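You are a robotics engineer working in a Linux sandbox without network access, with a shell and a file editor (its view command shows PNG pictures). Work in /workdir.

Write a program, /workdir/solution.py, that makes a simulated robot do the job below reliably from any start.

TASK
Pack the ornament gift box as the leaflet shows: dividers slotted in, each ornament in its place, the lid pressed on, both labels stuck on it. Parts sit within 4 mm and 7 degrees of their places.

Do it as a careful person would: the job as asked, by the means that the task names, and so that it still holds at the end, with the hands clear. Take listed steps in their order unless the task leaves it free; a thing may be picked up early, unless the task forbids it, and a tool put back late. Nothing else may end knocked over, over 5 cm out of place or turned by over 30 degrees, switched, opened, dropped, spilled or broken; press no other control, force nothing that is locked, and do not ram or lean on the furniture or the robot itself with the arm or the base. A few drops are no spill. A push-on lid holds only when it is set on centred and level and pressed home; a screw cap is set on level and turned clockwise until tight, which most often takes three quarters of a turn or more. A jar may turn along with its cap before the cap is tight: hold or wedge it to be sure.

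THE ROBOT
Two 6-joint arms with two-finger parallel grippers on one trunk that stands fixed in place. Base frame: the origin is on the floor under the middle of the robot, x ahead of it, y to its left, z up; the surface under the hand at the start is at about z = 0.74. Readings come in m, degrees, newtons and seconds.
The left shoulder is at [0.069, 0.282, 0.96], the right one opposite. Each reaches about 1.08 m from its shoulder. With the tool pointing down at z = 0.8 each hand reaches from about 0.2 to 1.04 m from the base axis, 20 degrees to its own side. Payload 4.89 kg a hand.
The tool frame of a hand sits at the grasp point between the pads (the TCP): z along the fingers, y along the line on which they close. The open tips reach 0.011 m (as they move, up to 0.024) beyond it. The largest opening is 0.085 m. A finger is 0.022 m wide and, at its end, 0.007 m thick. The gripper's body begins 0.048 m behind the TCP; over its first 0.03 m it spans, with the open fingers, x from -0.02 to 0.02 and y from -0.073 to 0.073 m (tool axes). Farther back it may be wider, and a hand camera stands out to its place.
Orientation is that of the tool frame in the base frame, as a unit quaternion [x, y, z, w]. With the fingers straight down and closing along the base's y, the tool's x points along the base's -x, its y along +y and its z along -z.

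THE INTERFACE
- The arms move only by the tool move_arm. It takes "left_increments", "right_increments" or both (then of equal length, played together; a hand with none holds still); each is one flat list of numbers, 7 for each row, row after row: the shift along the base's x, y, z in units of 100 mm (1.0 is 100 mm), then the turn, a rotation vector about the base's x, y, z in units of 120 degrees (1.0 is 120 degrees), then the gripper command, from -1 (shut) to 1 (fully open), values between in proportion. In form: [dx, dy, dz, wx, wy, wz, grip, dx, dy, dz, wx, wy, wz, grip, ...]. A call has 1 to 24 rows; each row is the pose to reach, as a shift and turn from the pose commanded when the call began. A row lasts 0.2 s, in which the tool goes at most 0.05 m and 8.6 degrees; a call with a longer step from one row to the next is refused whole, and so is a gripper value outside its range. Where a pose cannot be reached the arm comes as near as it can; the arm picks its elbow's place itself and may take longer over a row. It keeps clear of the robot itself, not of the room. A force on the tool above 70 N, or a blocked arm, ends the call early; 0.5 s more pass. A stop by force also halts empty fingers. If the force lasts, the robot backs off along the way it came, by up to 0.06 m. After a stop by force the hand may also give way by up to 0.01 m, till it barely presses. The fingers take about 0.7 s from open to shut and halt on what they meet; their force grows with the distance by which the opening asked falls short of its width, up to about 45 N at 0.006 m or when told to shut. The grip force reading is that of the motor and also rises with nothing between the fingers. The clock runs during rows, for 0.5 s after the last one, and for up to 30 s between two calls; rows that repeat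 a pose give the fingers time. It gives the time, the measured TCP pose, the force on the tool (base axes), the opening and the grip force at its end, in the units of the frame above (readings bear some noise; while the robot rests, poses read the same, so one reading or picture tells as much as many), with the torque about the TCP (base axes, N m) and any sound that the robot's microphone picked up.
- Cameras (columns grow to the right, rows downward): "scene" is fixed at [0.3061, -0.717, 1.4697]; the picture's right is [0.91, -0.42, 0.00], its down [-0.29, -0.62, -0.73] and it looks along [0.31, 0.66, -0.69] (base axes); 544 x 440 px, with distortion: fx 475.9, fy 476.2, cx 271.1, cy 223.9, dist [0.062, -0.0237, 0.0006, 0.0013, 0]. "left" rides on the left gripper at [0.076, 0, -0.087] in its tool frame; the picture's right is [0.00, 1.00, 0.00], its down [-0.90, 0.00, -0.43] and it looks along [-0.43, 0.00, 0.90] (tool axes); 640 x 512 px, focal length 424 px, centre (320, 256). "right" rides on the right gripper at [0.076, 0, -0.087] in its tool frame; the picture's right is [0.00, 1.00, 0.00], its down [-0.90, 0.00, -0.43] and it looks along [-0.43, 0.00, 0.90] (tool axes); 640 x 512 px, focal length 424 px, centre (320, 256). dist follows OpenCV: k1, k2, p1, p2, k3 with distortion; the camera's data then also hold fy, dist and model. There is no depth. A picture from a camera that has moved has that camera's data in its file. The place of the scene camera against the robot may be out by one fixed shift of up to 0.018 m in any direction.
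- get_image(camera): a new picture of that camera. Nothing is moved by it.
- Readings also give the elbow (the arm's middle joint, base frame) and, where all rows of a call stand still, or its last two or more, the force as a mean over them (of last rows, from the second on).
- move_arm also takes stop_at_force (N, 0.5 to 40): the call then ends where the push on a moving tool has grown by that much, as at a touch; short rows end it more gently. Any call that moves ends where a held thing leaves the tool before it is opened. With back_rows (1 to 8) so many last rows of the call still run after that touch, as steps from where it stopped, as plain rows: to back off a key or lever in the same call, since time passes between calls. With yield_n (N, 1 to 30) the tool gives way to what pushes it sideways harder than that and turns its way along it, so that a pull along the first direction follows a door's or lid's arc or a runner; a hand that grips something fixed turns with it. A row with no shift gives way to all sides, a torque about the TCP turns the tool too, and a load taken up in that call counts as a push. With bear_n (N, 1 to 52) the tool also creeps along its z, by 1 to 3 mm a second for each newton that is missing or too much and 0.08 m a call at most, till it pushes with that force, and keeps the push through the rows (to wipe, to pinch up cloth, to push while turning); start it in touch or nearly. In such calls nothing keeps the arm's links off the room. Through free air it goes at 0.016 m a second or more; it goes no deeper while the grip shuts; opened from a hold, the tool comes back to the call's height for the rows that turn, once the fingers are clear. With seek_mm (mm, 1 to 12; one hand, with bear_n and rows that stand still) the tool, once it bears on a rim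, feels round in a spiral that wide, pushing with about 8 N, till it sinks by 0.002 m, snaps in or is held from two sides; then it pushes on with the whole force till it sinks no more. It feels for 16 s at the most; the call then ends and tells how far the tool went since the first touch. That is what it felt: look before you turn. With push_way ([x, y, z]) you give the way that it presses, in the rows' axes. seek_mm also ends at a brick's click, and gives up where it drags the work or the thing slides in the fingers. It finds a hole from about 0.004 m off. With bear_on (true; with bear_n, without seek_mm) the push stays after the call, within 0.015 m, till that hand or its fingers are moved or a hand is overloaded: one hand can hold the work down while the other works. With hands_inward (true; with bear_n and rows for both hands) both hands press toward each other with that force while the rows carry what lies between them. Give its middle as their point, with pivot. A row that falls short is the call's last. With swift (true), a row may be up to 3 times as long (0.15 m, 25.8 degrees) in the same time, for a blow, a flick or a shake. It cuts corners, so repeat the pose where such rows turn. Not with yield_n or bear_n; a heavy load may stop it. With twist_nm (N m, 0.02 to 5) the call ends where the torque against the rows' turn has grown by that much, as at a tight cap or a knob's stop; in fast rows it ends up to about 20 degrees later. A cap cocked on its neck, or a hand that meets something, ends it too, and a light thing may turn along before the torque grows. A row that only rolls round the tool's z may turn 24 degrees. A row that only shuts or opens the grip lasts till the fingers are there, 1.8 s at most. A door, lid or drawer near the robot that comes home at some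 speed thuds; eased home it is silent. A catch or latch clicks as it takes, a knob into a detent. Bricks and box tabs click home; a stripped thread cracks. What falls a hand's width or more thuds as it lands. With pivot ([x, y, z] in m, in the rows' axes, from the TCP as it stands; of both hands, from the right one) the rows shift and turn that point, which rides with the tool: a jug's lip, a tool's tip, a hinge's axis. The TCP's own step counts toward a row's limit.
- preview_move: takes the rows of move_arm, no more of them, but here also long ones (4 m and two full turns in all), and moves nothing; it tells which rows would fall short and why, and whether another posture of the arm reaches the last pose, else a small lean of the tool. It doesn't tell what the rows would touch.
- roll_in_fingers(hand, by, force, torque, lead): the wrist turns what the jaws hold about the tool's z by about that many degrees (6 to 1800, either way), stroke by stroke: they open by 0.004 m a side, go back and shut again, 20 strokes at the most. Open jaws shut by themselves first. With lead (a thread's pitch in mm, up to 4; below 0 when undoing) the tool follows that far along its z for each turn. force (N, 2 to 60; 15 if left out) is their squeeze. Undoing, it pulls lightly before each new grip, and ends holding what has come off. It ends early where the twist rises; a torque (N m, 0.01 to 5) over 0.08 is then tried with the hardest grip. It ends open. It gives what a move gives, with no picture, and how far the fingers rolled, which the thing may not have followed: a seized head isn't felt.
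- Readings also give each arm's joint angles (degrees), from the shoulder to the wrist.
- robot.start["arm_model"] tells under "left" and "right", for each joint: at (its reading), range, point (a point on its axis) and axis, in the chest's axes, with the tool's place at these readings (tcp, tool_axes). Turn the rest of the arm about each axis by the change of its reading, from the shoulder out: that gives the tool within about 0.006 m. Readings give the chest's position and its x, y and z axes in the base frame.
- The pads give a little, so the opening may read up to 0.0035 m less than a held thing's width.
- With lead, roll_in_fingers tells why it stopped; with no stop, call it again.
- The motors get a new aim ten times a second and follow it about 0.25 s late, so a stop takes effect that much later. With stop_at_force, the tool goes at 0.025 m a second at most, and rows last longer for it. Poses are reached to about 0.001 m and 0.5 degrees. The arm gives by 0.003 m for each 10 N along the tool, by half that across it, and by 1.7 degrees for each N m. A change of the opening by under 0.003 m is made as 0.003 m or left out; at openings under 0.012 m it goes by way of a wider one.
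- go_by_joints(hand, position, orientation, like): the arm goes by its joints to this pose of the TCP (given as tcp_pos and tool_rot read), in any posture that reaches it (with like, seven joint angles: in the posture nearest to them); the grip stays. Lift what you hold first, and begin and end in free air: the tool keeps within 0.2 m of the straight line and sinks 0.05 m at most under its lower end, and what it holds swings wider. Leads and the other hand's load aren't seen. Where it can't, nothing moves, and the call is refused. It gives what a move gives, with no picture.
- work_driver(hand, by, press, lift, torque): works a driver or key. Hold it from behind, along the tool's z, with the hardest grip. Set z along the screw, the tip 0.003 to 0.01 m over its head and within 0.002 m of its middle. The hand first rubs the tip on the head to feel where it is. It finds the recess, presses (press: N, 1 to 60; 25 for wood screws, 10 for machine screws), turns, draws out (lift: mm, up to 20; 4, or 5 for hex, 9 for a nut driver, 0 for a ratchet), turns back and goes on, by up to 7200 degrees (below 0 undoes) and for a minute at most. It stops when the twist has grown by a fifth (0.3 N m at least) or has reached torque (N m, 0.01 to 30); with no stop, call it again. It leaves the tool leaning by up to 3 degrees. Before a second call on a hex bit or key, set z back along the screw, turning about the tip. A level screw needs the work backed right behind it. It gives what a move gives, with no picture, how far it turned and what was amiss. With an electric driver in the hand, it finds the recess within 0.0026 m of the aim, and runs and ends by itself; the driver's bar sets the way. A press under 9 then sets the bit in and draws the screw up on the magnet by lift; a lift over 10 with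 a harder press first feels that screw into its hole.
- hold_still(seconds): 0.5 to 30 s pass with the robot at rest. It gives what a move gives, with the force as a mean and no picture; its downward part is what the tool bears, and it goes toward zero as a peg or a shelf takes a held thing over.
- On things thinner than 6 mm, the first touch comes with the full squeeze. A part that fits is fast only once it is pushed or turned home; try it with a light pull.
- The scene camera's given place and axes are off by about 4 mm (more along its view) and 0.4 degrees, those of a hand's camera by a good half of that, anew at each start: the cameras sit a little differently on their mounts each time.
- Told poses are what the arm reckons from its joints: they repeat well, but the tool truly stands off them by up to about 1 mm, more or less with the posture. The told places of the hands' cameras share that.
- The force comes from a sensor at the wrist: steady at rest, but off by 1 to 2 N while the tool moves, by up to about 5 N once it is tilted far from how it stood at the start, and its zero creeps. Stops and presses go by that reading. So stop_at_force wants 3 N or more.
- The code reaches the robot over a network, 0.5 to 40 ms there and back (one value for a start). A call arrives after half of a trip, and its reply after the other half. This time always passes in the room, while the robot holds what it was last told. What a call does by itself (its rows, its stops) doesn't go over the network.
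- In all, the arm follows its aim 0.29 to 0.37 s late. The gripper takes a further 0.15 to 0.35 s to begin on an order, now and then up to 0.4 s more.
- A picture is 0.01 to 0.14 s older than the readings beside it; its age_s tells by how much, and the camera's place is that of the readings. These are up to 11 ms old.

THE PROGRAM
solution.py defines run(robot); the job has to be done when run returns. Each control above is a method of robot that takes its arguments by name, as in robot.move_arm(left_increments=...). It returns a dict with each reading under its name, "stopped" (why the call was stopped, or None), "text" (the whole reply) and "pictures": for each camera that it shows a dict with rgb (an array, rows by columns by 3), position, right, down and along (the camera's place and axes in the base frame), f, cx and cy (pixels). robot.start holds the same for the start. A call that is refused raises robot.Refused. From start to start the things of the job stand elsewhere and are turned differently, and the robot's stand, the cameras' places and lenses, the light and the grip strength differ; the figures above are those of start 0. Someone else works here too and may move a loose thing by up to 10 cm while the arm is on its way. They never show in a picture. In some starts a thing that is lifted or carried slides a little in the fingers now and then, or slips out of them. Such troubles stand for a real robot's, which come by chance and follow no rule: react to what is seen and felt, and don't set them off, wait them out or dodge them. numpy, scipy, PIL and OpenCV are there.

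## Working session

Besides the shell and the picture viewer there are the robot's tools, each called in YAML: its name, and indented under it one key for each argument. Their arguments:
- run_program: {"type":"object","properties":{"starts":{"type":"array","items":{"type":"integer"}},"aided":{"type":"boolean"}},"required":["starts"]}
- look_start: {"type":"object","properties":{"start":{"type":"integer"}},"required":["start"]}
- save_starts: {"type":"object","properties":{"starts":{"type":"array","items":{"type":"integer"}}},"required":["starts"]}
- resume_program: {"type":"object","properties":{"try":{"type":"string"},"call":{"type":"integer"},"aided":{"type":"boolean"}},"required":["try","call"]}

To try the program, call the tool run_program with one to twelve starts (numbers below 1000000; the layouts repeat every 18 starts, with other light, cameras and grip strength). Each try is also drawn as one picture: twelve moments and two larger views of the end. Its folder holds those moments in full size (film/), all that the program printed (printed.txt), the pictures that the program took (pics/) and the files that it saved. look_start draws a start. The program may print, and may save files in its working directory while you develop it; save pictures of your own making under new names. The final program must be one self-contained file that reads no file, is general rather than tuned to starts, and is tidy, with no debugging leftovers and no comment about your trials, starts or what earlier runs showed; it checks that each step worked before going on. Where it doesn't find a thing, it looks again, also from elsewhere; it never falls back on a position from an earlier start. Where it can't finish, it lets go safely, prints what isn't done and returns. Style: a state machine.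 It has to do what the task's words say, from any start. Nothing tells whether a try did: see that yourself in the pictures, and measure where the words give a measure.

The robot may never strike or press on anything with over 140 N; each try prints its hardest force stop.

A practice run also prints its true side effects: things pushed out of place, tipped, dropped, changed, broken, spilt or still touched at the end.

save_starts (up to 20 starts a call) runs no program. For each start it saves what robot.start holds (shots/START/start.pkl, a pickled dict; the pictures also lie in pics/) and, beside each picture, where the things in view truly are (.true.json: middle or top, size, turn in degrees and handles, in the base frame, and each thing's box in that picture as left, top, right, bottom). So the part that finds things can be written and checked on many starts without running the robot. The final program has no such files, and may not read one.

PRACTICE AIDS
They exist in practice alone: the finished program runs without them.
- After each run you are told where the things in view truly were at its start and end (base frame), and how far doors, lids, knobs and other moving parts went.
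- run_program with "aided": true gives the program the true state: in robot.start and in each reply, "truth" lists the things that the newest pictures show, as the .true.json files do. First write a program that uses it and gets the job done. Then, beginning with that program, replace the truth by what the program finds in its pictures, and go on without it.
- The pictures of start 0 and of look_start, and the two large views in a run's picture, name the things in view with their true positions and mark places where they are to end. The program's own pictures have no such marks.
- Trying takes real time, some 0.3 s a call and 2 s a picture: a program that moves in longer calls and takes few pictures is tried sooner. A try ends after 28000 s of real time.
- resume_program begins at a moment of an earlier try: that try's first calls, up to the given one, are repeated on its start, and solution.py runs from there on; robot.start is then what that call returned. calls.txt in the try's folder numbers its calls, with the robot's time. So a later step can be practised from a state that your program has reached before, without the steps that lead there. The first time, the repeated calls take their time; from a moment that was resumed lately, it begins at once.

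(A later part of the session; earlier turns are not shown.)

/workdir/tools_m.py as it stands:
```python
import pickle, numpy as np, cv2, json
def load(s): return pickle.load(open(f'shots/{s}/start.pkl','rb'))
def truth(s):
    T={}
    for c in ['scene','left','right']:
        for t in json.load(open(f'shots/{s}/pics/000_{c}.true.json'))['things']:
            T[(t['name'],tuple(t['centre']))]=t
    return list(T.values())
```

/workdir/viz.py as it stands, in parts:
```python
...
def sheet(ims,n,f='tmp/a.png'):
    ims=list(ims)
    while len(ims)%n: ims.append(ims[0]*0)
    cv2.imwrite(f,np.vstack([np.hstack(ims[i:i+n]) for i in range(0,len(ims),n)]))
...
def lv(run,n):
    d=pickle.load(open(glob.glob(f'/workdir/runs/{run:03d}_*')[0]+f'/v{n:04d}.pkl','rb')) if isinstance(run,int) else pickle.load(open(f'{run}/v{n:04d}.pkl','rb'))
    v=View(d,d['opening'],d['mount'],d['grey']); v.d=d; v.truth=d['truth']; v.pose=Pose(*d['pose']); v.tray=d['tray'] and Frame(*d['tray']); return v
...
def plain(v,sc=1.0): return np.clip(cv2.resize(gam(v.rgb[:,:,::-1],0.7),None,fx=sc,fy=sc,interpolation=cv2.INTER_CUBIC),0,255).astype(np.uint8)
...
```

```bash
cd /workdir && ls runs | tail -5; cat runs/080_start1/log.txt; grep -n "make_room" -A14 runs/080_start1/moves.txt | head -70
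```

```text
078_start4
078_start6
078_start7
079_start0
080_start1
#2 the first short divider  @68 t=0
   find>search @77 cpu 11 LOOSE p0 r0 z-18 e30.2 t116
   search>find @96 cpu 13
   find>search @108 cpu 17 LOOSE p-7 r-35 z10 e55.3 t0
   search>find @127 cpu 12
   find>pick @145 cpu 16 LOOSE p2 r-114 z12 e0.8 t116
   pick>make_room @145 cpu 1
   make_room>find @149 cpu 0
   find>pick @167 cpu 22 LOOSE p-0 r-114 z9 e0.8 t116
   pick>make_room @167 cpu 1
   make_room>find @171 cpu 0
   find>pick @180 cpu 9 LOOSE p0 r115 z9 e0.5 t116
   pick>make_room @180 cpu 1
   make_room>find @185 cpu 0
   find>pick @193 cpu 11 LOOSE p0 r114 z9 e0.9 t116
   pick>make_room @193 cpu 1
   make_room>find @198 cpu 0
   find>pick @206 cpu 9 LOOSE p0 r114 z9 e0.8 t115
   pick>hand_over @217 cpu 1 left lean 23 yaw -106 open 45 w 35.5 ASIDE
      ! 218 stopped in row 17 (left hand): the held thing left the tool; the commanded pose is now the w 24.8
the first short divider: the left arm stopped in row 17 (left hand): the held thing left the tool
   recover>find @218 cpu 0
   find>pick @227 cpu 8 LOOSE p19 r92 z27 e0.9 t90
   pick>hand_over @238 cpu 1 left lean 19 yaw -186 open 45 w 36.0 ASIDE
   hand_over>place @248 cpu 0
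   place>check @259 cpu 0 trayerr [ 0.5  1.1 -0.4]
   check>done @267 cpu 0 trayerr [ 0.7  1.7 -0.4]
The box is packed.
calls 268 pics 58 t 738.0
54:-- the first short divider make_room
55-146 l t416 [828.7  30.7 803.7] F [-0.2  0.1  0.2] T [-10. -20.   0.] w 0.0 rows 9 stop None 
56-147 l t420 [829.2  30.8 776.6] F [-0.7 -0.8  0.3] T [ 140. -110.  -10.] w 0.0 rows 16 stop 3 stopped in row 16 (left hand): the force on the tool changed
57-148 l t425 [813.5 124.7 763.8] F [ 0.1 -3.2  4.3] T [-20. -50. -10.] w 0.0 rows 21 stop None 
58-149 l t427 [812.9 125.6 811.4] F [ 0.  -0.4  0. ] T [ 60.   0. -10.] w 0.0 rows 7 stop None 
59--- the first short divider find
60-150 l t432 [827.8 116.4 934.2] F [ 0.3  0.2 -0.3] T [-10.  60. -10.] w 85.2 rows 22 stop None 
61-151 l t435 [834.6 111.8 962.3] F [-0.5 -0.2 -0.4] T [ 30. -80. -20.] w 85.2 rows 13 stop None 
62-153 l t438 [807.8 128.4 961.8] F [ 0.1 -0.1 -0.6] T [ 20.  10. -20.] w 85.2 rows 9 stop None 
63-155 l t442 [731.3  85.  962. ] F [0.5 0.2 0.4] T [-30.  70. -10.] w 85.2 rows 17 stop None 
64-157 l t446 [774.5   9.2 961.8] F [ 0.3  0.4 -0.4] T [-60.  40. -10.] w 85.2 rows 16 stop None 
65-159 l t461 [822.3  -7.9 967.6] F [ 0.8 -0.7  0. ] T [120. 110.  10.] w 85.2 rows 22 stop None 
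66-160 l t464 [840.5 -13.9 970.1] F [ 0.6 -1.1 -0.4] T [190.  60.  10.] w 85.2 rows 11 stop None 
67-162 l t467 [842.1  27.4 962.6] F [ 0.7 -0.1 -0.3] T [  0.  90. -20.] w 85.2 rows 9 stop None 
68-164 l t470 [762.4  -8.4 961.9] F [ 0.   0.  -0.1] T [ 20.  10. -10.] w 85.2 rows 16 stop None 
--
71:-- the first short divider make_room
72-168 l t490 [821.6  -2.4 803.9] F [-0.5 -0.1 -0.6] T [ 20. -70. -10.] w 0.0 rows 9 stop None 
73-169 l t494 [821.1  -2.2 776.2] F [-0.8 -0.3  1.2] T [  50. -100.    0.] w 0.0 rows 16 stop 3 stopped in row 16 (left hand): the force on the tool changed
74-170 l t498 [838.5  18.2 775.9] F [-1.5 -2.8  4.9] T [110.   0. -50.] w 0.0 rows 15 stop None 
75-171 l t500 [838.9  19.4 824.1] F [ 0.2 -0.9 -0.1] T [130.  30. -20.] w 0.0 rows 7 stop None 
76--- the first short divider find
77-172 l t505 [852.6  41.8 938.6] F [-0.7 -0.2 -0.2] T [ 20. -90. -20.] w 85.2 rows 22 stop None 
78-173 l t508 [858.3  51.1 961.9] F [-0.1  0.1 -0.6] T [-10. -10. -20.] w 85.2 rows 11 stop None 
79-175 l t510 [828.8  64.  961.5] F [-0.5 -0.5  0. ] T [ 70. -70. -10.] w 85.2 rows 8 stop None 
80-177 l t514 [758.   12.  961.2] F [-0.2  0.5  0.2] T [-60. -10.   0.] w 85.2 rows 17 stop None 
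81-179 l t518 [815.2 -23.  969.3] F [-1.3  0.3 -0.2] T [ -70. -150.   20.] w 85.2 rows 17 stop None 
82--- the first short divider pick
83:-- the first short divider make_room
84-181 l t534 [833.3   8.4 894.4] F [ 0.1 -0.5 -0.2] T [70. 30.  0.] w 0.0 rows 22 stop None 
85-182 l t537 [836.6  14.2 803.1] F [-0.4 -0.6 -0.6] T [100. -50. -20.] w 0.0 rows 9 stop None 
86-183 l t540 [836.7  13.9 775.9] F [-0.7  0.2  0.5] T [  0. -60. -10.] w 0.0 rows 16 stop 3 stopped in row 16 (left hand): the force on the tool changed
87-184 l t543 [836.1  30.8 772.9] F [-2.5 -0.2  3. ] T [ 90. -90. -20.] w 0.0 rows 9 stop None 
88-185 l t545 [836.2  30.1 821.8] F [-0.1 -0.5 -0.1] T [ 70. -10. -30.] w 0.0 rows 7 stop None 
89--- the first short divider find
90-186 l t547 [845.3  69.2 961.6] F [ 0.6  0.8 -0.8] T [-100.   80.  -20.] w 84.8 rows 8 stop None 
91-188 l t550 [814.6  76.5 961.7] F [ 0.2  0.3 -0.5] T [-20.  30. -20.] w 84.8 rows 9 stop None 
92-190 l t554 [754.4  13.  962.1] F [ 0.4 -0.8 -1. ] T [120.  80. -30.] w 84.8 rows 17 stop None 
93-192 l t558 [816.9 -11.1 969.7] F [-0.9  0.  -0.7] T [-20. -90. -10.] w 84.8 rows 17 stop None 
94--- the first short divider pick
95:-- the first short divider make_room
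96-194 l t576 [834.    9.7 900.8] F [-0.7  0.4  0.1] T [-60. -90. -10.] w 0.0 rows 22 stop None 
97-195 l t579 [838.6  16.1 803.9] F [ 0.   0.2 -0.2] T [-30.  10. -20.] w 0.0 rows 11 stop None 
98-196 l t583 [838.7  16.2 775.6] F [-0.6 -0.2  0.8] T [ 70. -60.   0.] w 0.0 rows 16 stop 3 stopped in row 16 (left hand): the force on the tool changed
99-197 l t586 [839.   33.2 773.3] F [ 0.5 -1.   4.3] T [110. -30. -40.] w 0.0 rows 10 stop None 
100-198 l t588 [838.5  32.4 821.7] F [-0.1 -0.2 -1.1] T [ 30. -10. -30.] w 0.0 rows 7 stop None 
101--- the first short divider find
102-199 l t591 [840.8  28.7 968.8] F [ 0.3 -0.8 -0.6] T [150.  30. -10.] w 85.2 rows 12 stop None 
103-201 l t593 [851.6  68.7 961.5] F [ 0.2 -0.3 -0.8] T [ 40.  20. -20.] w 85.2 rows 9 stop None 
104-203 l t597 [765.7  50.4 961.5] F [ 0.1  0.  -0.4] T [ 10.  30. -20.] w 85.2 rows 17 stop None 
105-205 l t601 [784.3 -34.8 961. ] F [ 0.3  0.  -0.6] T [  0.  60. -20.] w 85.2 rows 17 stop None 
106--- the first short divider pick
107-207 l t617 [839.9  80.3 883.3] F [-1.4  1.7 -0.5] T [-240. -150.    0.] w 85.2 rows 22 stop None 
108-208 l t618 [842.2  85.5 818. ] F [-0.6  1.7 -1.3] T [-280.  -70.  -40.] w 85.2 rows 5 stop None 
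109-210 l t620 [842.2  85.6 818. ] F [-0.5  1.7 -1.6] T [-290.  -60.  -40.] w 45.1 rows 2 stop None 
```

```bash
cd /workdir && cat runs/079_start0/log.txt; grep -n "make_room" -A12 runs/079_start0/moves.txt | head -40; cat src/28_fallen.py; cat viz.py off.py
```

```text
#1 the long divider  @38 t=0
   find>pick @47 cpu 9 LOOSE p0 r90 z6 e4.2 t90
   pick>make_room @47 cpu 2
   make_room>find @52 cpu 1
   find>pick @60 cpu 10 LOOSE p-0 r-90 z7 e3.2 t90
   pick>make_room @60 cpu 2
   make_room>find @64 cpu 1
   find>pick @73 cpu 10 LOOSE p0 r90 z6 e4.0 t90
   pick>make_room @73 cpu 2
   make_room>find @78 cpu 1
   find>pick @86 cpu 11 LOOSE p0 r90 z7 e1.7 t90
   pick>make_room @86 cpu 2
   make_room>find @91 cpu 1
   find>pick @99 cpu 10 LOOSE p0 r90 z6 e3.0 t90
   pick>hand_over @110 cpu 18 right lean 0 yaw -93 open 45 w 36.0 ASIDE
   hand_over>place @120 cpu 0
   place>check @135 cpu 1 trayerr [-0.4 -0.4 -0.4]
   check>done @143 cpu 0 trayerr [ 0.1 -0.2 -0.5]
The box is packed.
calls 144 pics 24 t 452.5
8:-- the long divider make_room
9-48 r t177 [737.  -33.7 907.8] F [ 0.3 -1.6 -0.5] T [220.  40.   0.] w 0.0 rows 22 stop None 
10-49 r t180 [719.4 -23.3 796.8] F [0.7 0.  0. ] T [  0. 110. -10.] w 0.0 rows 16 stop None 
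11-50 r t184 [719.6 -23.3 771.1] F [ 0.6 -0.9  0.1] T [140.  80.   0.] w 0.0 rows 16 stop 3 stopped in row 16 (right hand): the force on the tool change
12-51 r t188 [696.8 -15.9 770.9] F [ 1.4 -1.5  3.6] T [130. 100. -10.] w 0.0 rows 14 stop None 
13-52 r t190 [696.  -16.1 819.4] F [ 0.5 -1.  -1.3] T [160.  60. -20.] w 0.0 rows 7 stop None 
14--- the long divider find
15-53 r t192 [685.5  46.4 961.5] F [-0.3 -1.5  0.1] T [200. -60.   0.] w 85.3 rows 8 stop None 
16-55 r t196 [621.1   7.7 961.2] F [ 0.7 -1.1 -0.6] T [160. 110.   0.] w 85.3 rows 15 stop None 
17-57 r t200 [656.2 -72.7 961.6] F [ 0.  -0.5 -0.4] T [ 90.  30. -10.] w 85.3 rows 17 stop None 
18-59 r t204 [736.8 -38.5 961.6] F [ 0.1 -1.2 -0.4] T [170.  10.   0.] w 85.3 rows 17 stop None 
19--- the long divider pick
20:-- the long divider make_room
21-61 r t221 [703.  -16.6 797. ] F [ 0.5 -0.8 -0.5] T [120.  70.  10.] w 0.0 rows 16 stop None 
22-62 r t225 [702.8 -16.6 771. ] F [ 0.8 -1.   0.1] T [140. 110. -10.] w 0.0 rows 16 stop 3 stopped in row 16 (right hand): the force on the tool change
23-63 r t228 [684.2 -16.2 771. ] F [ 1.6 -1.3  3.6] T [ 90.  40. -30.] w 0.0 rows 11 stop None 
24-64 r t230 [682.9 -16.1 819. ] F [ 0.1 -0.9 -0.4] T [140.  30.   0.] w 0.0 rows 7 stop None 
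25--- the long divider find
26-65 r t235 [664.3  36.5 947.4] F [ 0.1 -0.8 -0.8] T [120.  30.   0.] w 85.3 rows 22 stop None 
27-66 r t237 [660.9  47.  961.8] F [ 0.3 -1.1 -0.3] T [150.  40. -20.] w 85.3 rows 7 stop None 
28-68 r t239 [630.9  35.9 961.7] F [ 0.5 -0.8  0. ] T [110.  90.   0.] w 85.3 rows 9 stop None 
29-70 r t244 [613.9 -49.4 961.4] F [ 0.9 -0.5 -0.2] T [ 90. 130. -10.] w 85.3 rows 17 stop None 
30-72 r t248 [699.5 -66.4 961.1] F [ 0.2 -0.3 -0.3] T [ 50.  40. -10.] w 85.3 rows 17 stop None 
31--- the long divider pick
32:-- the long divider make_room
33-74 r t266 [691.6 -29.9 902.2] F [ 0.4 -1.3  0.2] T [200.  70.   0.] w 0.0 rows 22 stop None 
34-75 r t269 [689.  -17.  796.7] F [ 0. -1.  0.] T [160.   0. -10.] w 0.0 rows 13 stop None 
35-76 r t273 [689.2 -16.4 771. ] F [ 0.2 -0.8  1. ] T [140. -10.   0.] w 0.0 rows 16 stop 3 stopped in row 16 (right hand): the force on the tool change
36-77 r t276 [669.4 -15.8 771. ] F [ 1.5 -1.8  3.6] T [140.  70. -10.] w 0.0 rows 11 stop None 
37-78 r t278 [668.4 -15.9 818.7] F [ 0.3 -0.5 -0.8] T [ 90.  60. -20.] w 0.0 rows 7 stop None 
38--- the long divider find
39-79 r t280 [652.2  46.7 962.4] F [ 0.2 -1.1 -0.4] T [160.  30. -10.] w 85.3 rows 8 stop None 
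40-81 r t283 [608.7  29.1 962.3] F [ 0.5 -0.9 -0.5] T [140.  90. -20.] w 85.3 rows 11 stop None 
41-83 r t287 [606.8 -58.4 962. ] F [-0.4 -0.9  0. ] T [120. -30. -10.] w 85.3 rows 17 stop None 
42-85 r t291 [694.8 -59.7 961.8] F [-0.2 -0.9 -0.5] T [130. -30. -10.] w 85.3 rows 16 stop None 
43--- the long divider pick
44:-- the long divider make_room
45-87 r t311 [681.4 -27.  906.5] F [-0.1 -0.8  0.1] T [110. -10.   0.] w 0.0 rows 22 stop None 
46-88 r t315 [675.6 -11.9 797.6] F [-0.2 -0.8  0.2] T [120. -10.   0.] w 0.0 rows 15 stop None 
47-89 r t319 [675.4 -11.9 770.8] F [ 0.2 -0.8  0. ] T [120.  40.   0.] w 0.0 rows 16 stop 3 stopped in row 16 (right hand): the force on the tool change


# ------------------------------------------------------------------ seeing a divider that lies anyhow

def rolled(frame, angle):
    """A divider's frame, turned about its middle line."""
    turned, middle = replace(frame, roll=wrap(frame.roll + angle)), -DIVIDER_HEIGHT / 2 * UP
    return replace(turned, pos=turned.pos + frame.place(middle) - turned.place(middle))


def box_edges(half, middle):
    """The edges of each face of a box that are longer than card is thick."""
    edges = []
    for normal, run, side, border in itertools.product(np.eye(3), np.eye(3), (1, -1), (1, -1)):
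        if normal @ run == 0 and run @ half > 0.005:
            mid = middle + (side * normal + border * np.cross(normal, run)) * half
            edges.append(Edge(mid - run * half, mid + run * half, LIGHTER, side * normal))
    return edges


def card_outline(half, spacing):
    """A divider, from the middle of its top edge; its short ends count as much as its long sides."""
    edges = box_edges(np.array([half, 0.0015, DIVIDER_HEIGHT / 2]), -DIVIDER_HEIGHT / 2 * UP)
    return Creases(edges + [e for e in edges if e.start[0] == e.end[0]] * 2, spacing)


def slot_outline(half):
    """The long divider has two slots in its top edge, a short one has one in its bottom edge."""
    slots = [(x, -0.011) for x in (-0.0573, 0.0573)] if half > 0.1 else [(0.0, -0.025)]
    return Creases([Edge((x + dx, y, z - 0.006), (x + dx, y, z + 0.006), LIGHTER, (0, y, 0))
                    for x, z in slots for dx in (-0.002, 0.002) for y in (-0.0015, 0.0015)], 0.002)


def without(view, lines):
    """A view in which these lines, given by their ends, are blanked out."""
    mask = np.ones(view.clear.shape, np.uint8)
    cv2.polylines(mask, np.rint(view.project(lines)).astype(np.int32), False, 0, 5)
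    blanked = copy(view)
    blanked.clear = view.clear & (mask > 0)
    return blanked


def card_lines(view):
    """The longer straight edges of kraft card in a view, as the rays to both their ends."""
    detector = cv2.createLineSegmentDetector(quant=1.0)
    ends = np.vstack([detector.detect(np.clip(view.rgb[..., k], 0, 255).astype(np.uint8))[0] for k in (0, 2)])
    ends = ends.reshape(-1, 2, 2)
    pixels = np.linspace(ends[:, 0], ends[:, 1], 20, axis=1)
    near_kraft = cv2.dilate(view.colours["kraft"].astype(np.uint8), disc(7)) > 0
    share = view.lookup(near_kraft & view.clear, pixels).mean(1)
    return view.rays(ends[(share > 0.5) & (np.linalg.norm(ends[:, 1] - ends[:, 0], axis=1) > 40)])


def lines_in_space(views, count=14):
    """The ends of the plainest low edges that two of the views agree on."""
    lines, found = [card_lines(view) for view in views], []
    for (view, rays), (other, other_rays) in itertools.permutations(zip(views, lines), 2):
        normals = np.cross(other_rays[:, 0], other_rays[:, 1])
        reach = (normals @ (other.pos - view.pos))[:, None, None] / np.einsum("mk,nek->mne", normals, rays)
        found.append((view.pos + reach[..., None] * rays).reshape(-1, 2, 3))
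    found = np.vstack(found)
    run = found[:, 1] - found[:, 0]
    size = np.linalg.norm(run, axis=1)
    found = found[(np.abs(found[..., 2] - TABLE - 0.045) < 0.05).all(1) & (size < 0.23) & (np.abs(run[:, 2]) < 0.7 * size)]
    if not len(found):
        return []
    score = 0.0
    for view in views:
        pixels = view.project(np.linspace(found[:, 0], found[:, 1], 24, axis=1))
        along = pixels[:, -1:] - pixels[:, :1]
        across = 1.5 * along[..., ::-1] * [1, -1] / np.linalg.norm(along, axis=-1, keepdims=True)
        contrast = Creases.contrast(lambda k: view.sample(view.smooth, pixels + k * across), 1, None)
        score = score + (contrast / (contrast + 0.15) * view.lookup(view.clear, pixels)).mean(1)
    best = []
    for ends in found[np.argsort(-score * np.linalg.norm(found[:, 1] - found[:, 0], axis=1) ** 0.3)[:400]]:
        if all(np.linalg.norm(np.cross(ends - a, b - a), axis=1).max() > 0.003 * length(b - a) for a, b in best):
            best.append(ends)
    return best[:count]


def kraft_share(views, points):
    """The share of these points that show the colour of card."""
    return np.concatenate([v.lookup(v.colours["kraft"], v.project(points[v.sees(points)])) for v in views] + [[0]]).mean()


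def find_card(views, half, last):
    """A divider in any attitude, most likely near its last frame: its score and its frame."""
    rough, fine, tries = card_outline(half, 0.018), card_outline(half, 0.004), []
    for start, end in lines_in_space(views):
        size = length(end - start)
        line = Frame((start + end) / 2, bearing(end - start), np.degrees(np.arcsin((start[2] - end[2]) / size)))
        spots = corners(span(max(half - size / 2, 0) + 0.004, 0.002), (-0.0015, 0.0015), (0.0,))
        scored = []
        for frame in (replace(line, roll=roll) for roll in range(-180, 180, 4)):
            if frame.place((0, 0, -DIVIDER_HEIGHT))[2] > TABLE - 0.004:
                score = rough.score(views, frame.place(spots), frame.axes, 0.0015)
                scored.append((score.max(), replace(frame, pos=frame.place(spots[score.argmax()]))))
        tries += sorted(scored, key=lambda t: -t[0])[:3]
    best, face = (0.0, last), corners(span(half - 0.006, 0.01), (0,), (-0.006, -0.018, -0.03))
    for frame in [last] + [frame for _, frame in sorted(tries, key=lambda t: -t[0])[:8]]:
        frame = fit_outline(views, fine, fit_outline(views, fine, frame, 6)[1], 6)[1]
        score = fine.shows(views, frame, 0.0) * kraft_share(views, frame.place(face))
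        score -= np.interp(length(flat(frame.pos - last.pos)), (0.09, 0.18), (0.0, 0.16))
        best = max(best, (score, frame), key=lambda t: t[0])
    score, frame = best
    return score, max(frame, rolled(frame, 180), key=lambda f: 0.12 * f.axes[2, 2] + slot_outline(half).score(
        views, f.place(corners(span(0.001, 0.001), (0.0,), (0.0,))), f.axes, 0.0).max())
from core import *
from geo import lp,gam
def overlay(v,O,f,measure=None,sc=1.5):
    measure=measure or measure_edges
    m=measure(v,O,f); e=misfit(v,O,f,m)
    im=np.clip(cv2.resize(gam(v.rgb[:,:,::-1],0.7)*(0.6+0.4*v.clear[...,None]),None,fx=sc,fy=sc,interpolation=cv2.INTER_CUBIC),0,255).astype(np.uint8)
    px,_,_,seen=O.in_view(v,f.pos,f.axes)
    for p in px[seen]: cv2.circle(im,tuple(((p+.5)*sc-.5).round().astype(int)),1,(255,0,0),-1)
    for p,x in zip(m[1],e): cv2.circle(im,tuple(((p+.5)*sc-.5).round().astype(int)),1,(0,255,0) if abs(x)<.8 else (0,0,255),-1)
    return im
def sheet(ims,n,f='tmp/a.png'):
    ims=list(ims)
    while len(ims)%n: ims.append(ims[0]*0)
    cv2.imwrite(f,np.vstack([np.hstack(ims[i:i+n]) for i in range(0,len(ims),n)]))
import pickle,glob
np.set_printoptions(precision=3,suppress=True,linewidth=200)
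def lv(run,n):
    d=pickle.load(open(glob.glob(f'/workdir/runs/{run:03d}_*')[0]+f'/v{n:04d}.pkl','rb')) if isinstance(run,int) else pickle.load(open(f'{run}/v{n:04d}.pkl','rb'))
    v=View(d,d['opening'],d['mount'],d['grey']); v.d=d; v.truth=d['truth']; v.pose=Pose(*d['pose']); v.tray=d['tray'] and Frame(*d['tray']); return v
def ttray(v):
    t=[x for x in v.truth or [] if 'kraft tray' in x['name']]
    return t and Frame(at_height(t[0]['centre'],RIM),v.tray.yaw+wrap(t[0]['yaw']-v.tray.yaw,180))
def plain(v,sc=1.0): return np.clip(cv2.resize(gam(v.rgb[:,:,::-1],0.7),None,fx=sc,fy=sc,interpolation=cv2.INTER_CUBIC),0,255).astype(np.uint8)
def dots(im,v,pts,col=(0,255,0),sc=1.0,r=1):
    for p in v.project(np.atleast_2d(pts)): cv2.circle(im,tuple(((p+.5)*sc-.5).round().astype(int)),r,col,-1)
    return im
from viz import *
import tools_m
KIND={'red bauble':'red','gold bauble':'gold','red yarn ball':'yarn','gilded pine cone':'cone','berry sprig':'sprig','cinnamon bundle':'cinnamon'}
class Fake:
    def __init__(s,st=0): s.start=tools_m.load(st)
def bench(run,i):
    b=Bench(Fake()); d=pickle.load(open(f'{run}/state{i:02d}.pkl','rb')); d.pop('n')
    for n,(m,g,ask,p) in d.pop('arms').items(): a=b.arms[n]; a.mount,a.grey,a.asked=m,g,.085; a.pose=a.park
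    b.arm=b.arms[d.pop('arm')]; b.racked=[r for r in RACK if r in d['racked']]; d.pop('racked'); b.__dict__.update(d)
    b.slotted=[(s.half,s.place_in_tray) for s in agenda(b)[1:min(i,4)]]
    return b
def worst(blocks,sph):
    if sph is None: return None
    local = (sph[:, :3] - blocks[:, None, :3]) @ blocks[:, 3:12].reshape(-1, 3, 3)
    beyond = np.abs(local) - blocks[:, None, 12:15]
    d = np.linalg.norm(np.maximum(beyond, 0), axis=-1) + np.minimum(beyond.max(-1), 0)- blocks[:, 15:] - sph[:, 3]
    i,j=np.unravel_index(d.argmin(),d.shape); return round(d.min()*1000,1),'blk',blocks[i][[0,1,2,12,13,14,15]],'sph',j,sph[j]
```

```bash
cd /workdir && ls runs/080_start1 | tr '\n' ' '; cat > t_x.py <<'E'
from viz import *
import sys
run=sys.argv[1]; ns=[int(x) for x in sys.argv[2].split(',')]
ims=[]
for n in ns:
    v=lv('/workdir/runs/'+run,n); ims.append(plain(v,float(sys.argv[3]) if len(sys.argv)>3 else .8))
    print(n,[(x['name'][:14],np.round(np.array(x['centre'])*1000).tolist(),round(x['yaw']),x.get('tilt')) for x in v.truth if any(k in x['name'] for k in (sys.argv[4].split(',') if len(sys.argv)>4 else ('divider','rack','tray')))])
sheet(ims,3 if len(ims)>4 else 2)
E
python3 t_x.py 080_start1 142,144,161,178,191,204
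```

```text
calls.txt film film.png log.txt moves.txt pics printed.txt solution.py state02.pkl v0071.pkl v0073.pkl v0075.pkl v0077.pkl v0083.pkl v0086.pkl v0088.pkl v0091.pkl v0093.pkl v0095.pkl v0098.pkl v0100.pkl v0102.pkl v0104.pkl v0106.pkl v0108.pkl v0114.pkl v0117.pkl v0119.pkl v0122.pkl v0124.pkl v0126.pkl v0130.pkl v0132.pkl v0134.pkl v0136.pkl v0139.pkl v0141.pkl v0143.pkl v0145.pkl v0152.pkl v0154.pkl v0156.pkl v0158.pkl v0161.pkl v0163.pkl v0165.pkl v0167.pkl v0174.pkl v0176.pkl v0178.pkl v0180.pkl v0187.pkl v0189.pkl v0191.pkl v0193.pkl v0200.pkl v0202.pkl v0204.pkl v0206.pkl v0209.pkl v0221.pkl v0223.pkl v0225.pkl v0227.pkl v0230.pkl v0251.pkl v0261.pkl Traceback (most recent call last):
  File "/workdir/t_x.py", line 6, in <module>
    v=lv('/workdir/runs/'+run,n); ims.append(plain(v,float(sys.argv[3]) if len(sys.argv)>3 else .8))
  File "/workdir/viz.py", line 18, in lv
    d=pickle.load(open(glob.glob(f'/workdir/runs/{run:03d}_*')[0]+f'/v{n:04d}.pkl','rb')) if isinstance(run,int) else pickle.load(open(f'{run}/v{n:04d}.pkl','rb'))
                                                                                                                                  ~~~~^^^^^^^^^^^^^^^^^^^^^^^^^^^^
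FileNotFoundError: [Errno 2] No such file or directory: '/workdir/runs/080_start1/v0142.pkl'
```

```bash
cd /workdir && cat src/60_lid.py
```

```text
# ------------------------------------------------------------------ the lid and its labels

LID_ON = RIM + 0.0025       # height of its top when it is home
BOW_MIDDLE = 0.008          # over the lid's top


def spot_bows(view):
    """The red patches that are too large for a ball, the largest first: each one's radius, and its place
    if it is on a lid that lies on the table."""
    level = LID_TOP + BOW_MIDDLE
    gaps = disc(0.014 * view.scale(view.on_level(view.centre, level)))
    mask = cv2.morphologyEx((view.colours["red"] & view.clear).astype(np.uint8), cv2.MORPH_CLOSE, gaps)
    radii = cv2.distanceTransform(np.pad(mask, 1), cv2.DIST_L2, 5)[1:-1, 1:-1]
    peaks = np.argwhere((radii > 8) & (radii == cv2.dilate(radii, disc(25))))
    patches = [(radii[tuple(peak)] / view.scale(point), point)
               for peak, point in zip(peaks, view.on_level(peaks[:, ::-1], level))]
    return sorted((patch for patch in patches if 0.0163 < patch[0] < 0.03), key=lambda patch: -patch[0])


def fit_bow(view, point):
    return fit_ornament([view], "bow", Frame(point, 0.0), z_play=0.01)


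def find_sloping_lid(views, point):
    """The lid at any height and slope, its bow being in line with a point in the first view:
    the share of its outline that agrees, and its frame."""
    spots = np.array([views[0].on_level(views[0].project(point), z) for z in np.arange(LID_TOP, RIM + 0.07, 0.002)])
    start = max((fit_ornament(views, "bow", Frame(spot, 0.0), z_play=10) for spot in spots[::4]), key=lambda f: f[0])
    ridges = [cv2.morphologyEx(view.smooth @ BLUISH, cv2.MORPH_TOPHAT, disc(7)) for view in views]
    ridges = [np.clip(ridge / (20 + np.abs(view.smooth @ BLUISH)), 0, 0.2) * view.clear
              for view, ridge in zip(views, ridges)]
    bow, angles = start[1].pos, corners(span(90, 3), span(28, 4), span(28, 4))
    for reach in (0.005, 0.0025, 0.0015):
        axes = Rotation.from_euler("ZYX", angles, degrees=True).as_matrix()
        points = bow + (LID.points[::3] - BOW_MIDDLE * UP) @ axes.transpose(0, 2, 1)
        score = sum(view.lookup(cv2.dilate(ridge, disc(2 * reach * view.scale(bow))), view.project(points)).mean(1)
                    for view, ridge in zip(views, ridges))
        best = np.argsort(-score)[:40]
        angles = (angles[best, None] + 200 * reach * corners(*[span(2, 1)] * 3)).reshape(-1, 3)
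    return max((fit_outline(views, LID, frame_from(bow - BOW_MIDDLE * way[:, 2], way), free=6)
                for way in axes[best[::5]]), key=lambda fit: fit[0])


class Lid(Step):
    """Takes the lid by its bow and presses it onto the tray."""

    def __init__(self, bench):
        super().__init__(bench, "the lid")
        self.snapped = False
        self.attempts = self.pushes = 0

    def measure(self):
        """Looks closely at each red thing that may be the bow until the lid shows under one."""
        bench = self.bench
        patches = sorted((patch for view in bench.views for patch in spot_bows(view)
                          if bench.is_on_table(patch[1], view)), key=lambda patch: -patch[0])
        places = ([bench.lid.pos] if bench.lid else []) + [place for _, place in patches]
        for _ in range(5):
            if not places:
                break
            looked_at = places[0]
            view = bench.look_at(looked_at, 0.3, slant=10)
            seen = [place for _, place in spot_bows(view) if bench.is_on_table(place, view)]
            places = [place for place in seen + places if length(flat(place - looked_at)) > 0.05]
            for place in [place for place in seen if length(flat(place - looked_at)) <= 0.05][:1]:
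                share, frame = fit_lid(view, fit_bow(view, place)[1].pos, LID_TOP)
                if share < 0.6:
                    views = [view] + bench.look_round(place)
                    share, frame = max((share, frame), find_sloping_lid(views, place), key=lambda fit: fit[0])
                if share > 0.35:
                    bench.lid = frame
                    bench.things = [t for t in bench.things if length(flat(t.frame.pos - frame.pos)) > 0.05]
                    return True
        bench.lid = None
        return False

    def find(self):
        return State.PICK if self.measure() else State.SEARCH

    def goal(self, turned, height=0.0):
        return Frame(at_height(self.bench.tray.pos, LID_ON + height), self.bench.tray.yaw + turned)

    def plan(self):
        bench = self.bench
        clutter = bench.clutter(but=bench.lid)
        for lean in [np.zeros(3)] + [size * heading(way) for size in (10, 20, 30) for way in (0, 180, 90, 270)]:
            for arm in bench.nearer_first(bench.lid.pos):
                room, moves = bench.room(arm), []
                for twist, turned in itertools.product((90, 270, 0, 180), (0, 180)):
                    hold = Hold(tips_at((0, 0, 0.0025 + 0.0003 * length(lean)), twist, lean, 0.036))
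                    pick, put = hold.pose(arm, bench.lid), hold.pose(arm, self.goal(turned))
                    if (self.grasp_gap(arm, pick, 0.06, 0.036, np.vstack([room, clutter])) >= 0
                            and bench.is_free(arm, [put, put.raised(0.07)], 0.036, room)):
                        cost = abs(pick.yaw - put.yaw) + 0.5 * abs(put.yaw - arm.outward(put.pos)) + 200 * (twist % 180 == 0)
                        moves.append((cost, len(moves), Move(arm, pick, 0.06, hold, turn=turned), put))
                for _, _, move, put in sorted(moves):
                    if self.can_go(arm, move.pick.backed(0.05), put.raised(0.07)):
                        return move
        raise Trouble("no arm can take it")

    def pick(self):
        bench = self.bench
        self.move = move = self.plan()
        view = self.hover()
        share, bow = fit_bow(view, bench.lid.place(BOW_MIDDLE * UP))
        if share < 0.5 or length(bow.pos - bench.lid.place(BOW_MIDDLE * UP)) > 0.004:
            return State.FIND
        if not bench.lid.pitch:
            share, frame = fit_outline([view], LID, home_in([view], LID, bench.lid, 0.003, 1.5)[1])
            move.pick = move.hold.pose(move.arm, frame if share > 0.25 else bench.lid)
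        self.come_down()
        self.take(0.031, (0.032, 0.046), corners(span(0.1, 0.05), span(0.07, 0.035), (-0.015,)), 0.022)
        offset = self.goal(0.0).local(bench.lid.pos)
        if length(flat(offset)) < 0.005 and offset[2] < 0.02:
            return self.press_home()
        self.lift()
        bench.lid = None
        return State.PLACE

    def see_in_hand(self, view):
        """Measures how it sits in the fingers, where it may have slid or turned."""
        tool = self.move.arm.actual
        frame = self.move.hold.frame(tool)
        share, bow = fit_bow(view, frame.pos + BOW_MIDDLE * UP)
        if share > 0.8:
            frame = Frame(at_height(bow.pos, frame.pos[2]), frame.yaw)
        spots = frame.pos + corners(span(0.005, 0.0006), (0.0,), span(0.005, 0.0008)) @ spin(tool.yaw).T
        score, lined = search_outline([view], LID, spots, frame.yaw + span(12, 0.25), 0.0006)
        if score > 0.2:
            frame = Frame(at_height(lined.pos, frame.pos[2]), lined.yaw)
        self.move.hold = Hold.of(frame, tool)

    def hook_corner(self, level):
        """Dips one corner over the tray's, draws it up against the walls and levels off."""
        arm, tray = self.move.arm, self.bench.tray
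        corner = (-1) ** self.attempts * np.array([1.0, 1.0, 0.0])
        outward, dip = spin(tray.yaw) @ corner, spin(tray.yaw) @ (corner * (0.9, 1.2, 0.0))
        tipped = replace(level, lean=np.subtract(level.lean, 1.5 * dip)).raised(0.006)
        arm.go(tipped.shifted(0.004 * outward + 0.008 * UP), step=0.003)
        if arm.touch(tipped.shifted(0.004 * outward), 4):
            raise Trouble("it caught on the tray's rim")
        arm.go(tipped.shifted(-0.0015 * outward), step=0.0005)
        if arm.touch(level.shifted(-0.0015 * outward), 5):
            raise Trouble("it caught on the tray's rim")

    def place(self):
        move, arm = self.move, self.move.arm

        def pose(height):
            return move.hold.pose(arm, self.goal(move.turn, height))

        self.see_in_hand(self.show_tray(pose(0.07)))
        arm.go(pose(0.036), step=0.015, rest=2)
        view = arm.look()
        self.bench.track_tray(view)
        self.see_in_hand(view)
        self.attempts += 1
        if self.attempts > 1:
            self.hook_corner(pose(0.026))
        else:
            arm.go(pose(0.036), step=0.003)
        if arm.touch(arm.pose.at_height(pose(0.004).pos[2]), 4) and arm.pose.pos[2] > pose(0.012).pos[2]:
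            raise Trouble("it caught on the tray's rim")
        return self.press_home()

    def press_home(self):
        """Presses it down until it snaps. If it stays silent under two firm pushes, it is left like that."""
        arm = self.move.arm
        weight, seated = arm.force[2], self.move.hold.pose(arm, self.goal(0.0)).pos[2]
        for _ in range(30):
            self.snapped = self.snapped or "snap" in str(arm.reading.get("heard"))
            if self.snapped or arm.force[2] - weight > 52:
                break
            arm.follow(arm.pose.raised(-0.0015), step=0.002)
        self.pushes += 1
        arm.follow(arm.pose.at_height(max(arm.actual.pos[2], seated)), step=0.003)
        arm.grip(0.06)
        arm.go(arm.pose.backed(0.05), step=0.015, rest=0)
        return State.CHECK

    def check(self):
        bench = self.bench
        bench.lid = bench.lid or self.goal(0.0)
        if not self.snapped and self.pushes < 2:
            return State.FIND
        view = bench.look_at(bench.tray.pos, 0.3, slant=10)
        if not bench.track_tray(view):
            bench.refind_tray(bench.arm)
            return State.CHECK
        share, bow = fit_bow(view, self.goal(0.0, BOW_MIDDLE).pos)
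        if share < 0.4 or length(flat(bow.pos - bench.tray.pos)) > 0.008:
            self.snapped = False
            return State.FIND
        bench.lid, self.flaw = self.goal(0.0), None if self.snapped else "it did not snap home"
        return State.DONE


class Label(Step):
    """Peels a label off the dispenser and lays it on the lid, where the other hand holds it down as it is let go."""
    vital = False
    PLACES = ((-0.0683, -0.0522), (0.068, -0.0523))     # on the lid
    FLAP = 0.0333           # from a label's free end to where it bends in front of the fingers
    STUB = 0.005            # from there to the finger tips
    DEPTH = 0.0115          # how deep its other end then sits between them
    LET_GO = 0.014          # the opening that frees it
    PRESSES = (0.033, 0.016, 0.0)       # openings at which the finger tips together cover its length

    def __init__(self, bench, name, index):
        super().__init__(bench, name)
        self.index = index
        self.outline = Outline([Edge(a, b, REDDER) for a, b, _ in sides(0.025, LABEL_WIDTHS[index] / 2, 0.0)], 0.003)
        self.end = Outline(LABEL_ENDS[index], 0.002)
        self.on_dispenser = Outline(LABEL_ENDS[index] + DISPENSER_EDGES, 0.003)
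        self.carried = False

    def is_on_dispenser(self, view):
        return self.end.shows([view], self.bench.dispenser, 0.001) > 0.3

    def keep_facing(self, frame):
        """The dispenser's new frame, the same way round as before."""
        return Frame(frame.pos, frame.yaw + 180 * (abs(wrap(frame.yaw - self.bench.dispenser.yaw)) > 90))

    def find(self):
        bench = self.bench
        view = bench.look_at(bench.dispenser.pos, 0.24, slant=10)
        score, frame = find_dispenser([view])
        if score < 0.35:
            return State.SEARCH
        bench.dispenser = self.keep_facing(fit_outline([view], DISPENSER, frame)[1])
        if not self.is_on_dispenser(view):
            raise Trouble("it is neither on the dispenser nor in its place")
        return State.PICK

    def search(self):
        super().search()
        score, frame = find_dispenser(self.bench.views)
        if score > 0.12:
            self.bench.dispenser = self.keep_facing(frame)
        return State.FIND

    def goal(self, index, turned):
        lid = Frame(at_height(self.bench.tray.pos, LID_ON), self.bench.tray.yaw + turned)
        return Frame(lid.place((*self.PLACES[index], 0.0)), lid.yaw)

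    def laying(self, arm, goal, tool):
        """Poses from over the lid down to it, the tool turned and leaning as given. The label's free end comes
        straight down on its place and stays there while the fingers go round it, until that end lies flat."""
        lean, poses = length(tool.lean), []
        for angle in np.linspace(90 - lean, 0.4 * lean - 3, 5):
            fold = goal.place(np.array([0.025, 0, 0]) + turn([0, angle, 0]) @ (-self.FLAP, 0, 0))
            poses.append(arm.unwound(tips_at(fold, goal.yaw + tool.yaw, lean * heading(goal.yaw)).backed(self.STUB)))
        return [poses[0].raised(0.025)] + poses

    def holding(self, arm, goal, laid):
        """The pose in which the other hand has a finger tip's edge on the free end, clear of this hand."""
        bench, other = self.bench, arm.partner
        body = np.vstack([arm.spheres(pose, opening) for pose, opening in (
            (laid, 0.0), (laid, self.LET_GO), (laid.backed(0.03), self.LET_GO))])
        blocks = np.vstack([bench.room(other, laid), block(bench.lid, (0, 0, 0), (0, 0, 0), 0.026)])
        choices = []
        for lean, way, twist in itertools.product((0, 10, 20, 30, 40), goal.yaw + 180 + span(90, 15), (0, 90, 180, 270)):
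            to_middle = turn(-lean * heading(way + 90)) @ heading(way) * (0.0065 if twist % 180 else 0.011)
            pose = other.unwound(tips_at(goal.place((0.0185, 0, 0)) + to_middle, way + twist, lean * heading(way)))
            spheres = [other.spheres(p, 0.0) for p in (pose, pose.raised(0.01), pose.raised(0.01).backed(0.04))]
            if all(s is not None for s in spheres):
                spheres = np.vstack(spheres)
                between = np.linalg.norm(spheres[:, None, :3] - body[:, :3], axis=-1) - spheres[:, 3:] - body[:, 3]
                choices.append((-min(between.min(), clearance(blocks, spheres)), len(choices), pose))
        blocks = np.vstack([blocks, bench.clutter()])
        for overlap, _, pose in sorted(choices)[:12]:
            if overlap < 0 and bench.route(other, pose.raised(0.01).backed(0.04), blocks, other.park):
                return pose
        return None

    def pressing(self, arm, goal, side):
        """Poses just over the label for each opening with which it is pressed on."""
        return [arm.unwound(tips_at(goal.pos + 0.008 * UP, goal.yaw + side, opening=opening)) for opening in self.PRESSES]

    def pinch(self, arm, index, side, lean):
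        """The pose in which the fingers close on a label's end."""
        dispenser = self.bench.dispenser
        return arm.unwound(tips_at(dispenser.place((-0.0328, LABEL_ROWS[index], 0.0005)), dispenser.yaw + side,
                                   lean * heading(dispenser.yaw)))

    def find_move(self, index, turned):
        """A way in which a label can be taken and laid, starting with both arms parked; None if there is none."""
        bench, goal = self.bench, self.goal(index, turned)
        for slope, arm, side in itertools.product((30, 45), bench.nearer_first(bench.dispenser.pos), (90, -90)):
            tool = Pose(np.zeros(3), side, (slope, 0, 0))
            poses, room = self.laying(arm, goal, tool), bench.room(arm)
            if not (bench.is_free(arm, poses + [poses[-1].backed(0.03)] + self.pressing(arm, goal, side), 0.033, room)
                    and self.holding(arm, goal, poses[-1])):
                continue
            for lean in (45, 38, 30):
                pick, opening = self.pinch(arm, index, side, lean), 0.046 * np.cos(np.radians(lean))
                way = bench.route(arm, pick.backed(0.03), room)
                if (way and bench.is_free(arm, [pick, pick.backed(0.03), pick.raised(0.05)], opening,
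                                          np.vstack([room, bench.clutter()[2:]]))
                        and self.can_go(arm, pick.backed(0.03), poses[0]) and arm.reaches(*way, pick)):
                    return Move(arm, pick, opening, Hold(tool), turn=turned)
        return None

    def plan(self):
        """The first label settles which way round both go on: so that the arms can do both."""
        bench = self.bench
        for arm in (bench.arm.partner, bench.arm):
            bench.make_way(arm)
        options = [[self.find_move(index, turned) for index in range(self.index, 2)]
                   for turned in ((0, 180) if bench.label_turn is None else (bench.label_turn,))]
        move = max(options, key=lambda moves: sum(
            100 + length(move.pick.lean) - length(move.hold.tool.lean) for move in moves if move))[0]
        if move is None:
            raise Trouble("no arm can take it")
        return move

    def pick(self):
        bench = self.bench
        self.move = move = self.plan()
        arm = move.arm
        bench.measure_tray(arm)
        bench.travel(arm, move.pick.backed(0.03), opening=move.opening, rest=2)
        view = arm.look()
        score, frame = home_in([view], self.on_dispenser, bench.dispenser, 0.004, 0.0)
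        if score < 0.3:
            return State.FIND
        bench.dispenser = fit_outline([view], self.on_dispenser, frame, free=2)[1]
        move.pick = self.pinch(arm, self.index, move.hold.tool.yaw, length(move.pick.lean))
        arm.go(move.pick.backed(0.025), rest=0)
        if arm.touch(move.pick, 5):
            raise Trouble("the fingers met something on the way to it")
        arm.grip(0.0)
        arm.go(move.pick.raised(0.05), step=0.005)
        if self.is_on_dispenser(arm.look()):
            raise Trouble("it did not come off the dispenser")
        self.carried, bench.label_turn = True, move.turn
        return State.PLACE

    def offset(self, view):
        """How far the hand has to be set along the label, for how deep it sits in the fingers.
        Its edge shows as a bright line between them."""
        tool, depths = self.move.arm.pose, np.arange(0.0, 0.026, 0.0002)
        points = tool.pos + corners((0.011,), span(0.003, 0.0002), tip_reach(0.0) - depths) @ tool.axes.T
        light = np.log(view.sample(view.rgb.mean(-1), view.project(points)).reshape(-1, len(depths)) + 10)
        ridge = light[4:-4] - np.maximum(light[:-8], light[8:])
        line = ridge[ridge[:, 30:50].mean(1).argmax(), 30:]
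        bright = line[:20].mean()
        if bright < 0.3:
            return 0.0
        return 0.73 * (np.clip(depths[30 + np.cumsum(line - bright / 2).argmax()], 0.008, 0.02) - self.DEPTH)

    def place(self):
        bench, move, arm = self.bench, self.move, self.move.arm
        other, side = arm.partner, move.hold.tool.yaw
        bench.travel(arm, self.laying(arm, self.goal(self.index, move.turn), move.hold.tool)[0], rest=2)
        view, measured = arm.look(), bench.tray
        offset = self.offset(view)
        if bench.track_tray(view) and length(bench.tray.pos - measured.pos) < 0.0045:
            bench.tray = measured
        else:
            bench.refind_tray(arm)
        goal = self.goal(self.index, move.turn)
        poses = self.laying(arm, Frame(goal.place((offset, 0, 0)), goal.yaw), move.hold.tool)
        holding = self.holding(arm, goal, poses[-1])
        if holding is None:
            raise Trouble("the other hand cannot hold it down")
        bench.travel(arm, poses[0], rest=0)
        arm.go(poses[1].raised(0.006), step=0.01, rest=0)
        arm.go(*poses[1:], step=0.003, rest=2)
        bench.travel(other, holding.raised(0.01).backed(0.04), arm.pose, opening=0.0)
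        other.go(holding.raised(0.01), step=0.008, rest=3)
        self.press(other)
        self.carried = False
        arm.grip(self.LET_GO)
        arm.go(arm.pose.backed(0.03), step=0.003)
        other.follow(holding.raised(0.01), step=0.003, rest=0)
        other.go(other.pose.backed(0.04), step=0.01, rest=0)
        for pose, opening in zip(self.pressing(arm, goal, side), self.PRESSES):
            if opening == self.PRESSES[0]:
                bench.travel(arm, pose.raised(0.02), opening=opening)
            arm.go(pose, opening=opening, rest=4)
            self.press(arm)
            arm.follow(pose, step=0.003, rest=0)
        arm.go(arm.pose.at_height(CRUISE))
        return State.CHECK

    def press(self, arm):
        """Leans the finger tips on what is under them, with some 15 N."""
        if not arm.touch(arm.pose.raised(-0.02), 8, step=0.002):
            raise Trouble("the fingers did not meet the lid")
        arm.follow(arm.pose.raised(-0.0065), step=0.0015, rest=4)

    def check(self):
        bench = self.bench
        if bench.label_turn is None:
            return State.FIND
        goal = self.goal(self.index, bench.label_turn)
        for slant in (0, 25, 45):
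            view = bench.look_at((goal.pos + at_height(bench.tray.pos, LID_ON)) / 2, 0.25, slant=slant)
            bench.track_tray(view)
            goal = self.goal(self.index, bench.label_turn)
            share, frame = home_in([view], self.outline, goal, 0.015, 12.0)
            if share > 0.55:
                self.judge(length(frame.pos - goal.pos) / MM, wrap(frame.yaw - goal.yaw))
                self.seen = (share, goal.local(frame.pos) / MM, wrap(frame.yaw - goal.yaw))
                return State.DONE
        return State.FIND

    def recover(self):
        for arm in (self.bench.arm, self.bench.arm.partner):
            if arm.pose.pos[2] < CRUISE - 0.03:
                arm.follow(arm.pose.raised(0.03), step=0.006)
        return State.PLACE if self.carried else State.CHECK
```

```bash
cd /workdir && python3 t_x.py 080_start1 141,145,161,178,191,204
```

```text
141 [('large kraft tr', [718.0, -40.0, 762.0], -91, 0), ('long divider', [718.0, -39.0, 762.0], -91, 0), ('short divider', [823.0, -28.0, 752.0], -96, 116), ('short divider', [904.0, -65.0, 764.0], -100, 0)]
145 [('large kraft tr', [718.0, -40.0, 762.0], -91, 0), ('long divider', [718.0, -39.0, 762.0], -91, 0), ('short divider', [823.0, -28.0, 752.0], -96, 116), ('short divider', [904.0, -65.0, 764.0], -100, 0)]
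161 [('large kraft tr', [713.0, -37.0, 765.0], -91, 2), ('long divider', [713.0, -36.0, 765.0], -91, 2), ('short divider', [818.0, -22.0, 749.0], -100, 116), ('short divider', [905.0, -66.0, 764.0], -100, 0)]
178 [('large kraft tr', [713.0, -29.0, 762.0], -88, 0), ('long divider', [713.0, -28.0, 762.0], -88, 0), ('short divider', [833.0, -5.0, 749.0], -103, 116), ('short divider', [917.0, -55.0, 764.0], -103, 0)]
191 [('large kraft tr', [713.0, -29.0, 762.0], -88, 0), ('long divider', [713.0, -28.0, 762.0], -88, 0), ('short divider', [835.0, -3.0, 749.0], -103, 116), ('short divider', [918.0, -54.0, 764.0], -104, 0)]
204 [('large kraft tr', [713.0, -29.0, 762.0], -88, 0), ('long divider', [713.0, -28.0, 762.0], -88, 0), ('short divider', [836.0, 0.0, 749.0], -104, 115), ('short divider', [919.0, -53.0, 764.0], -104, 0)]
```

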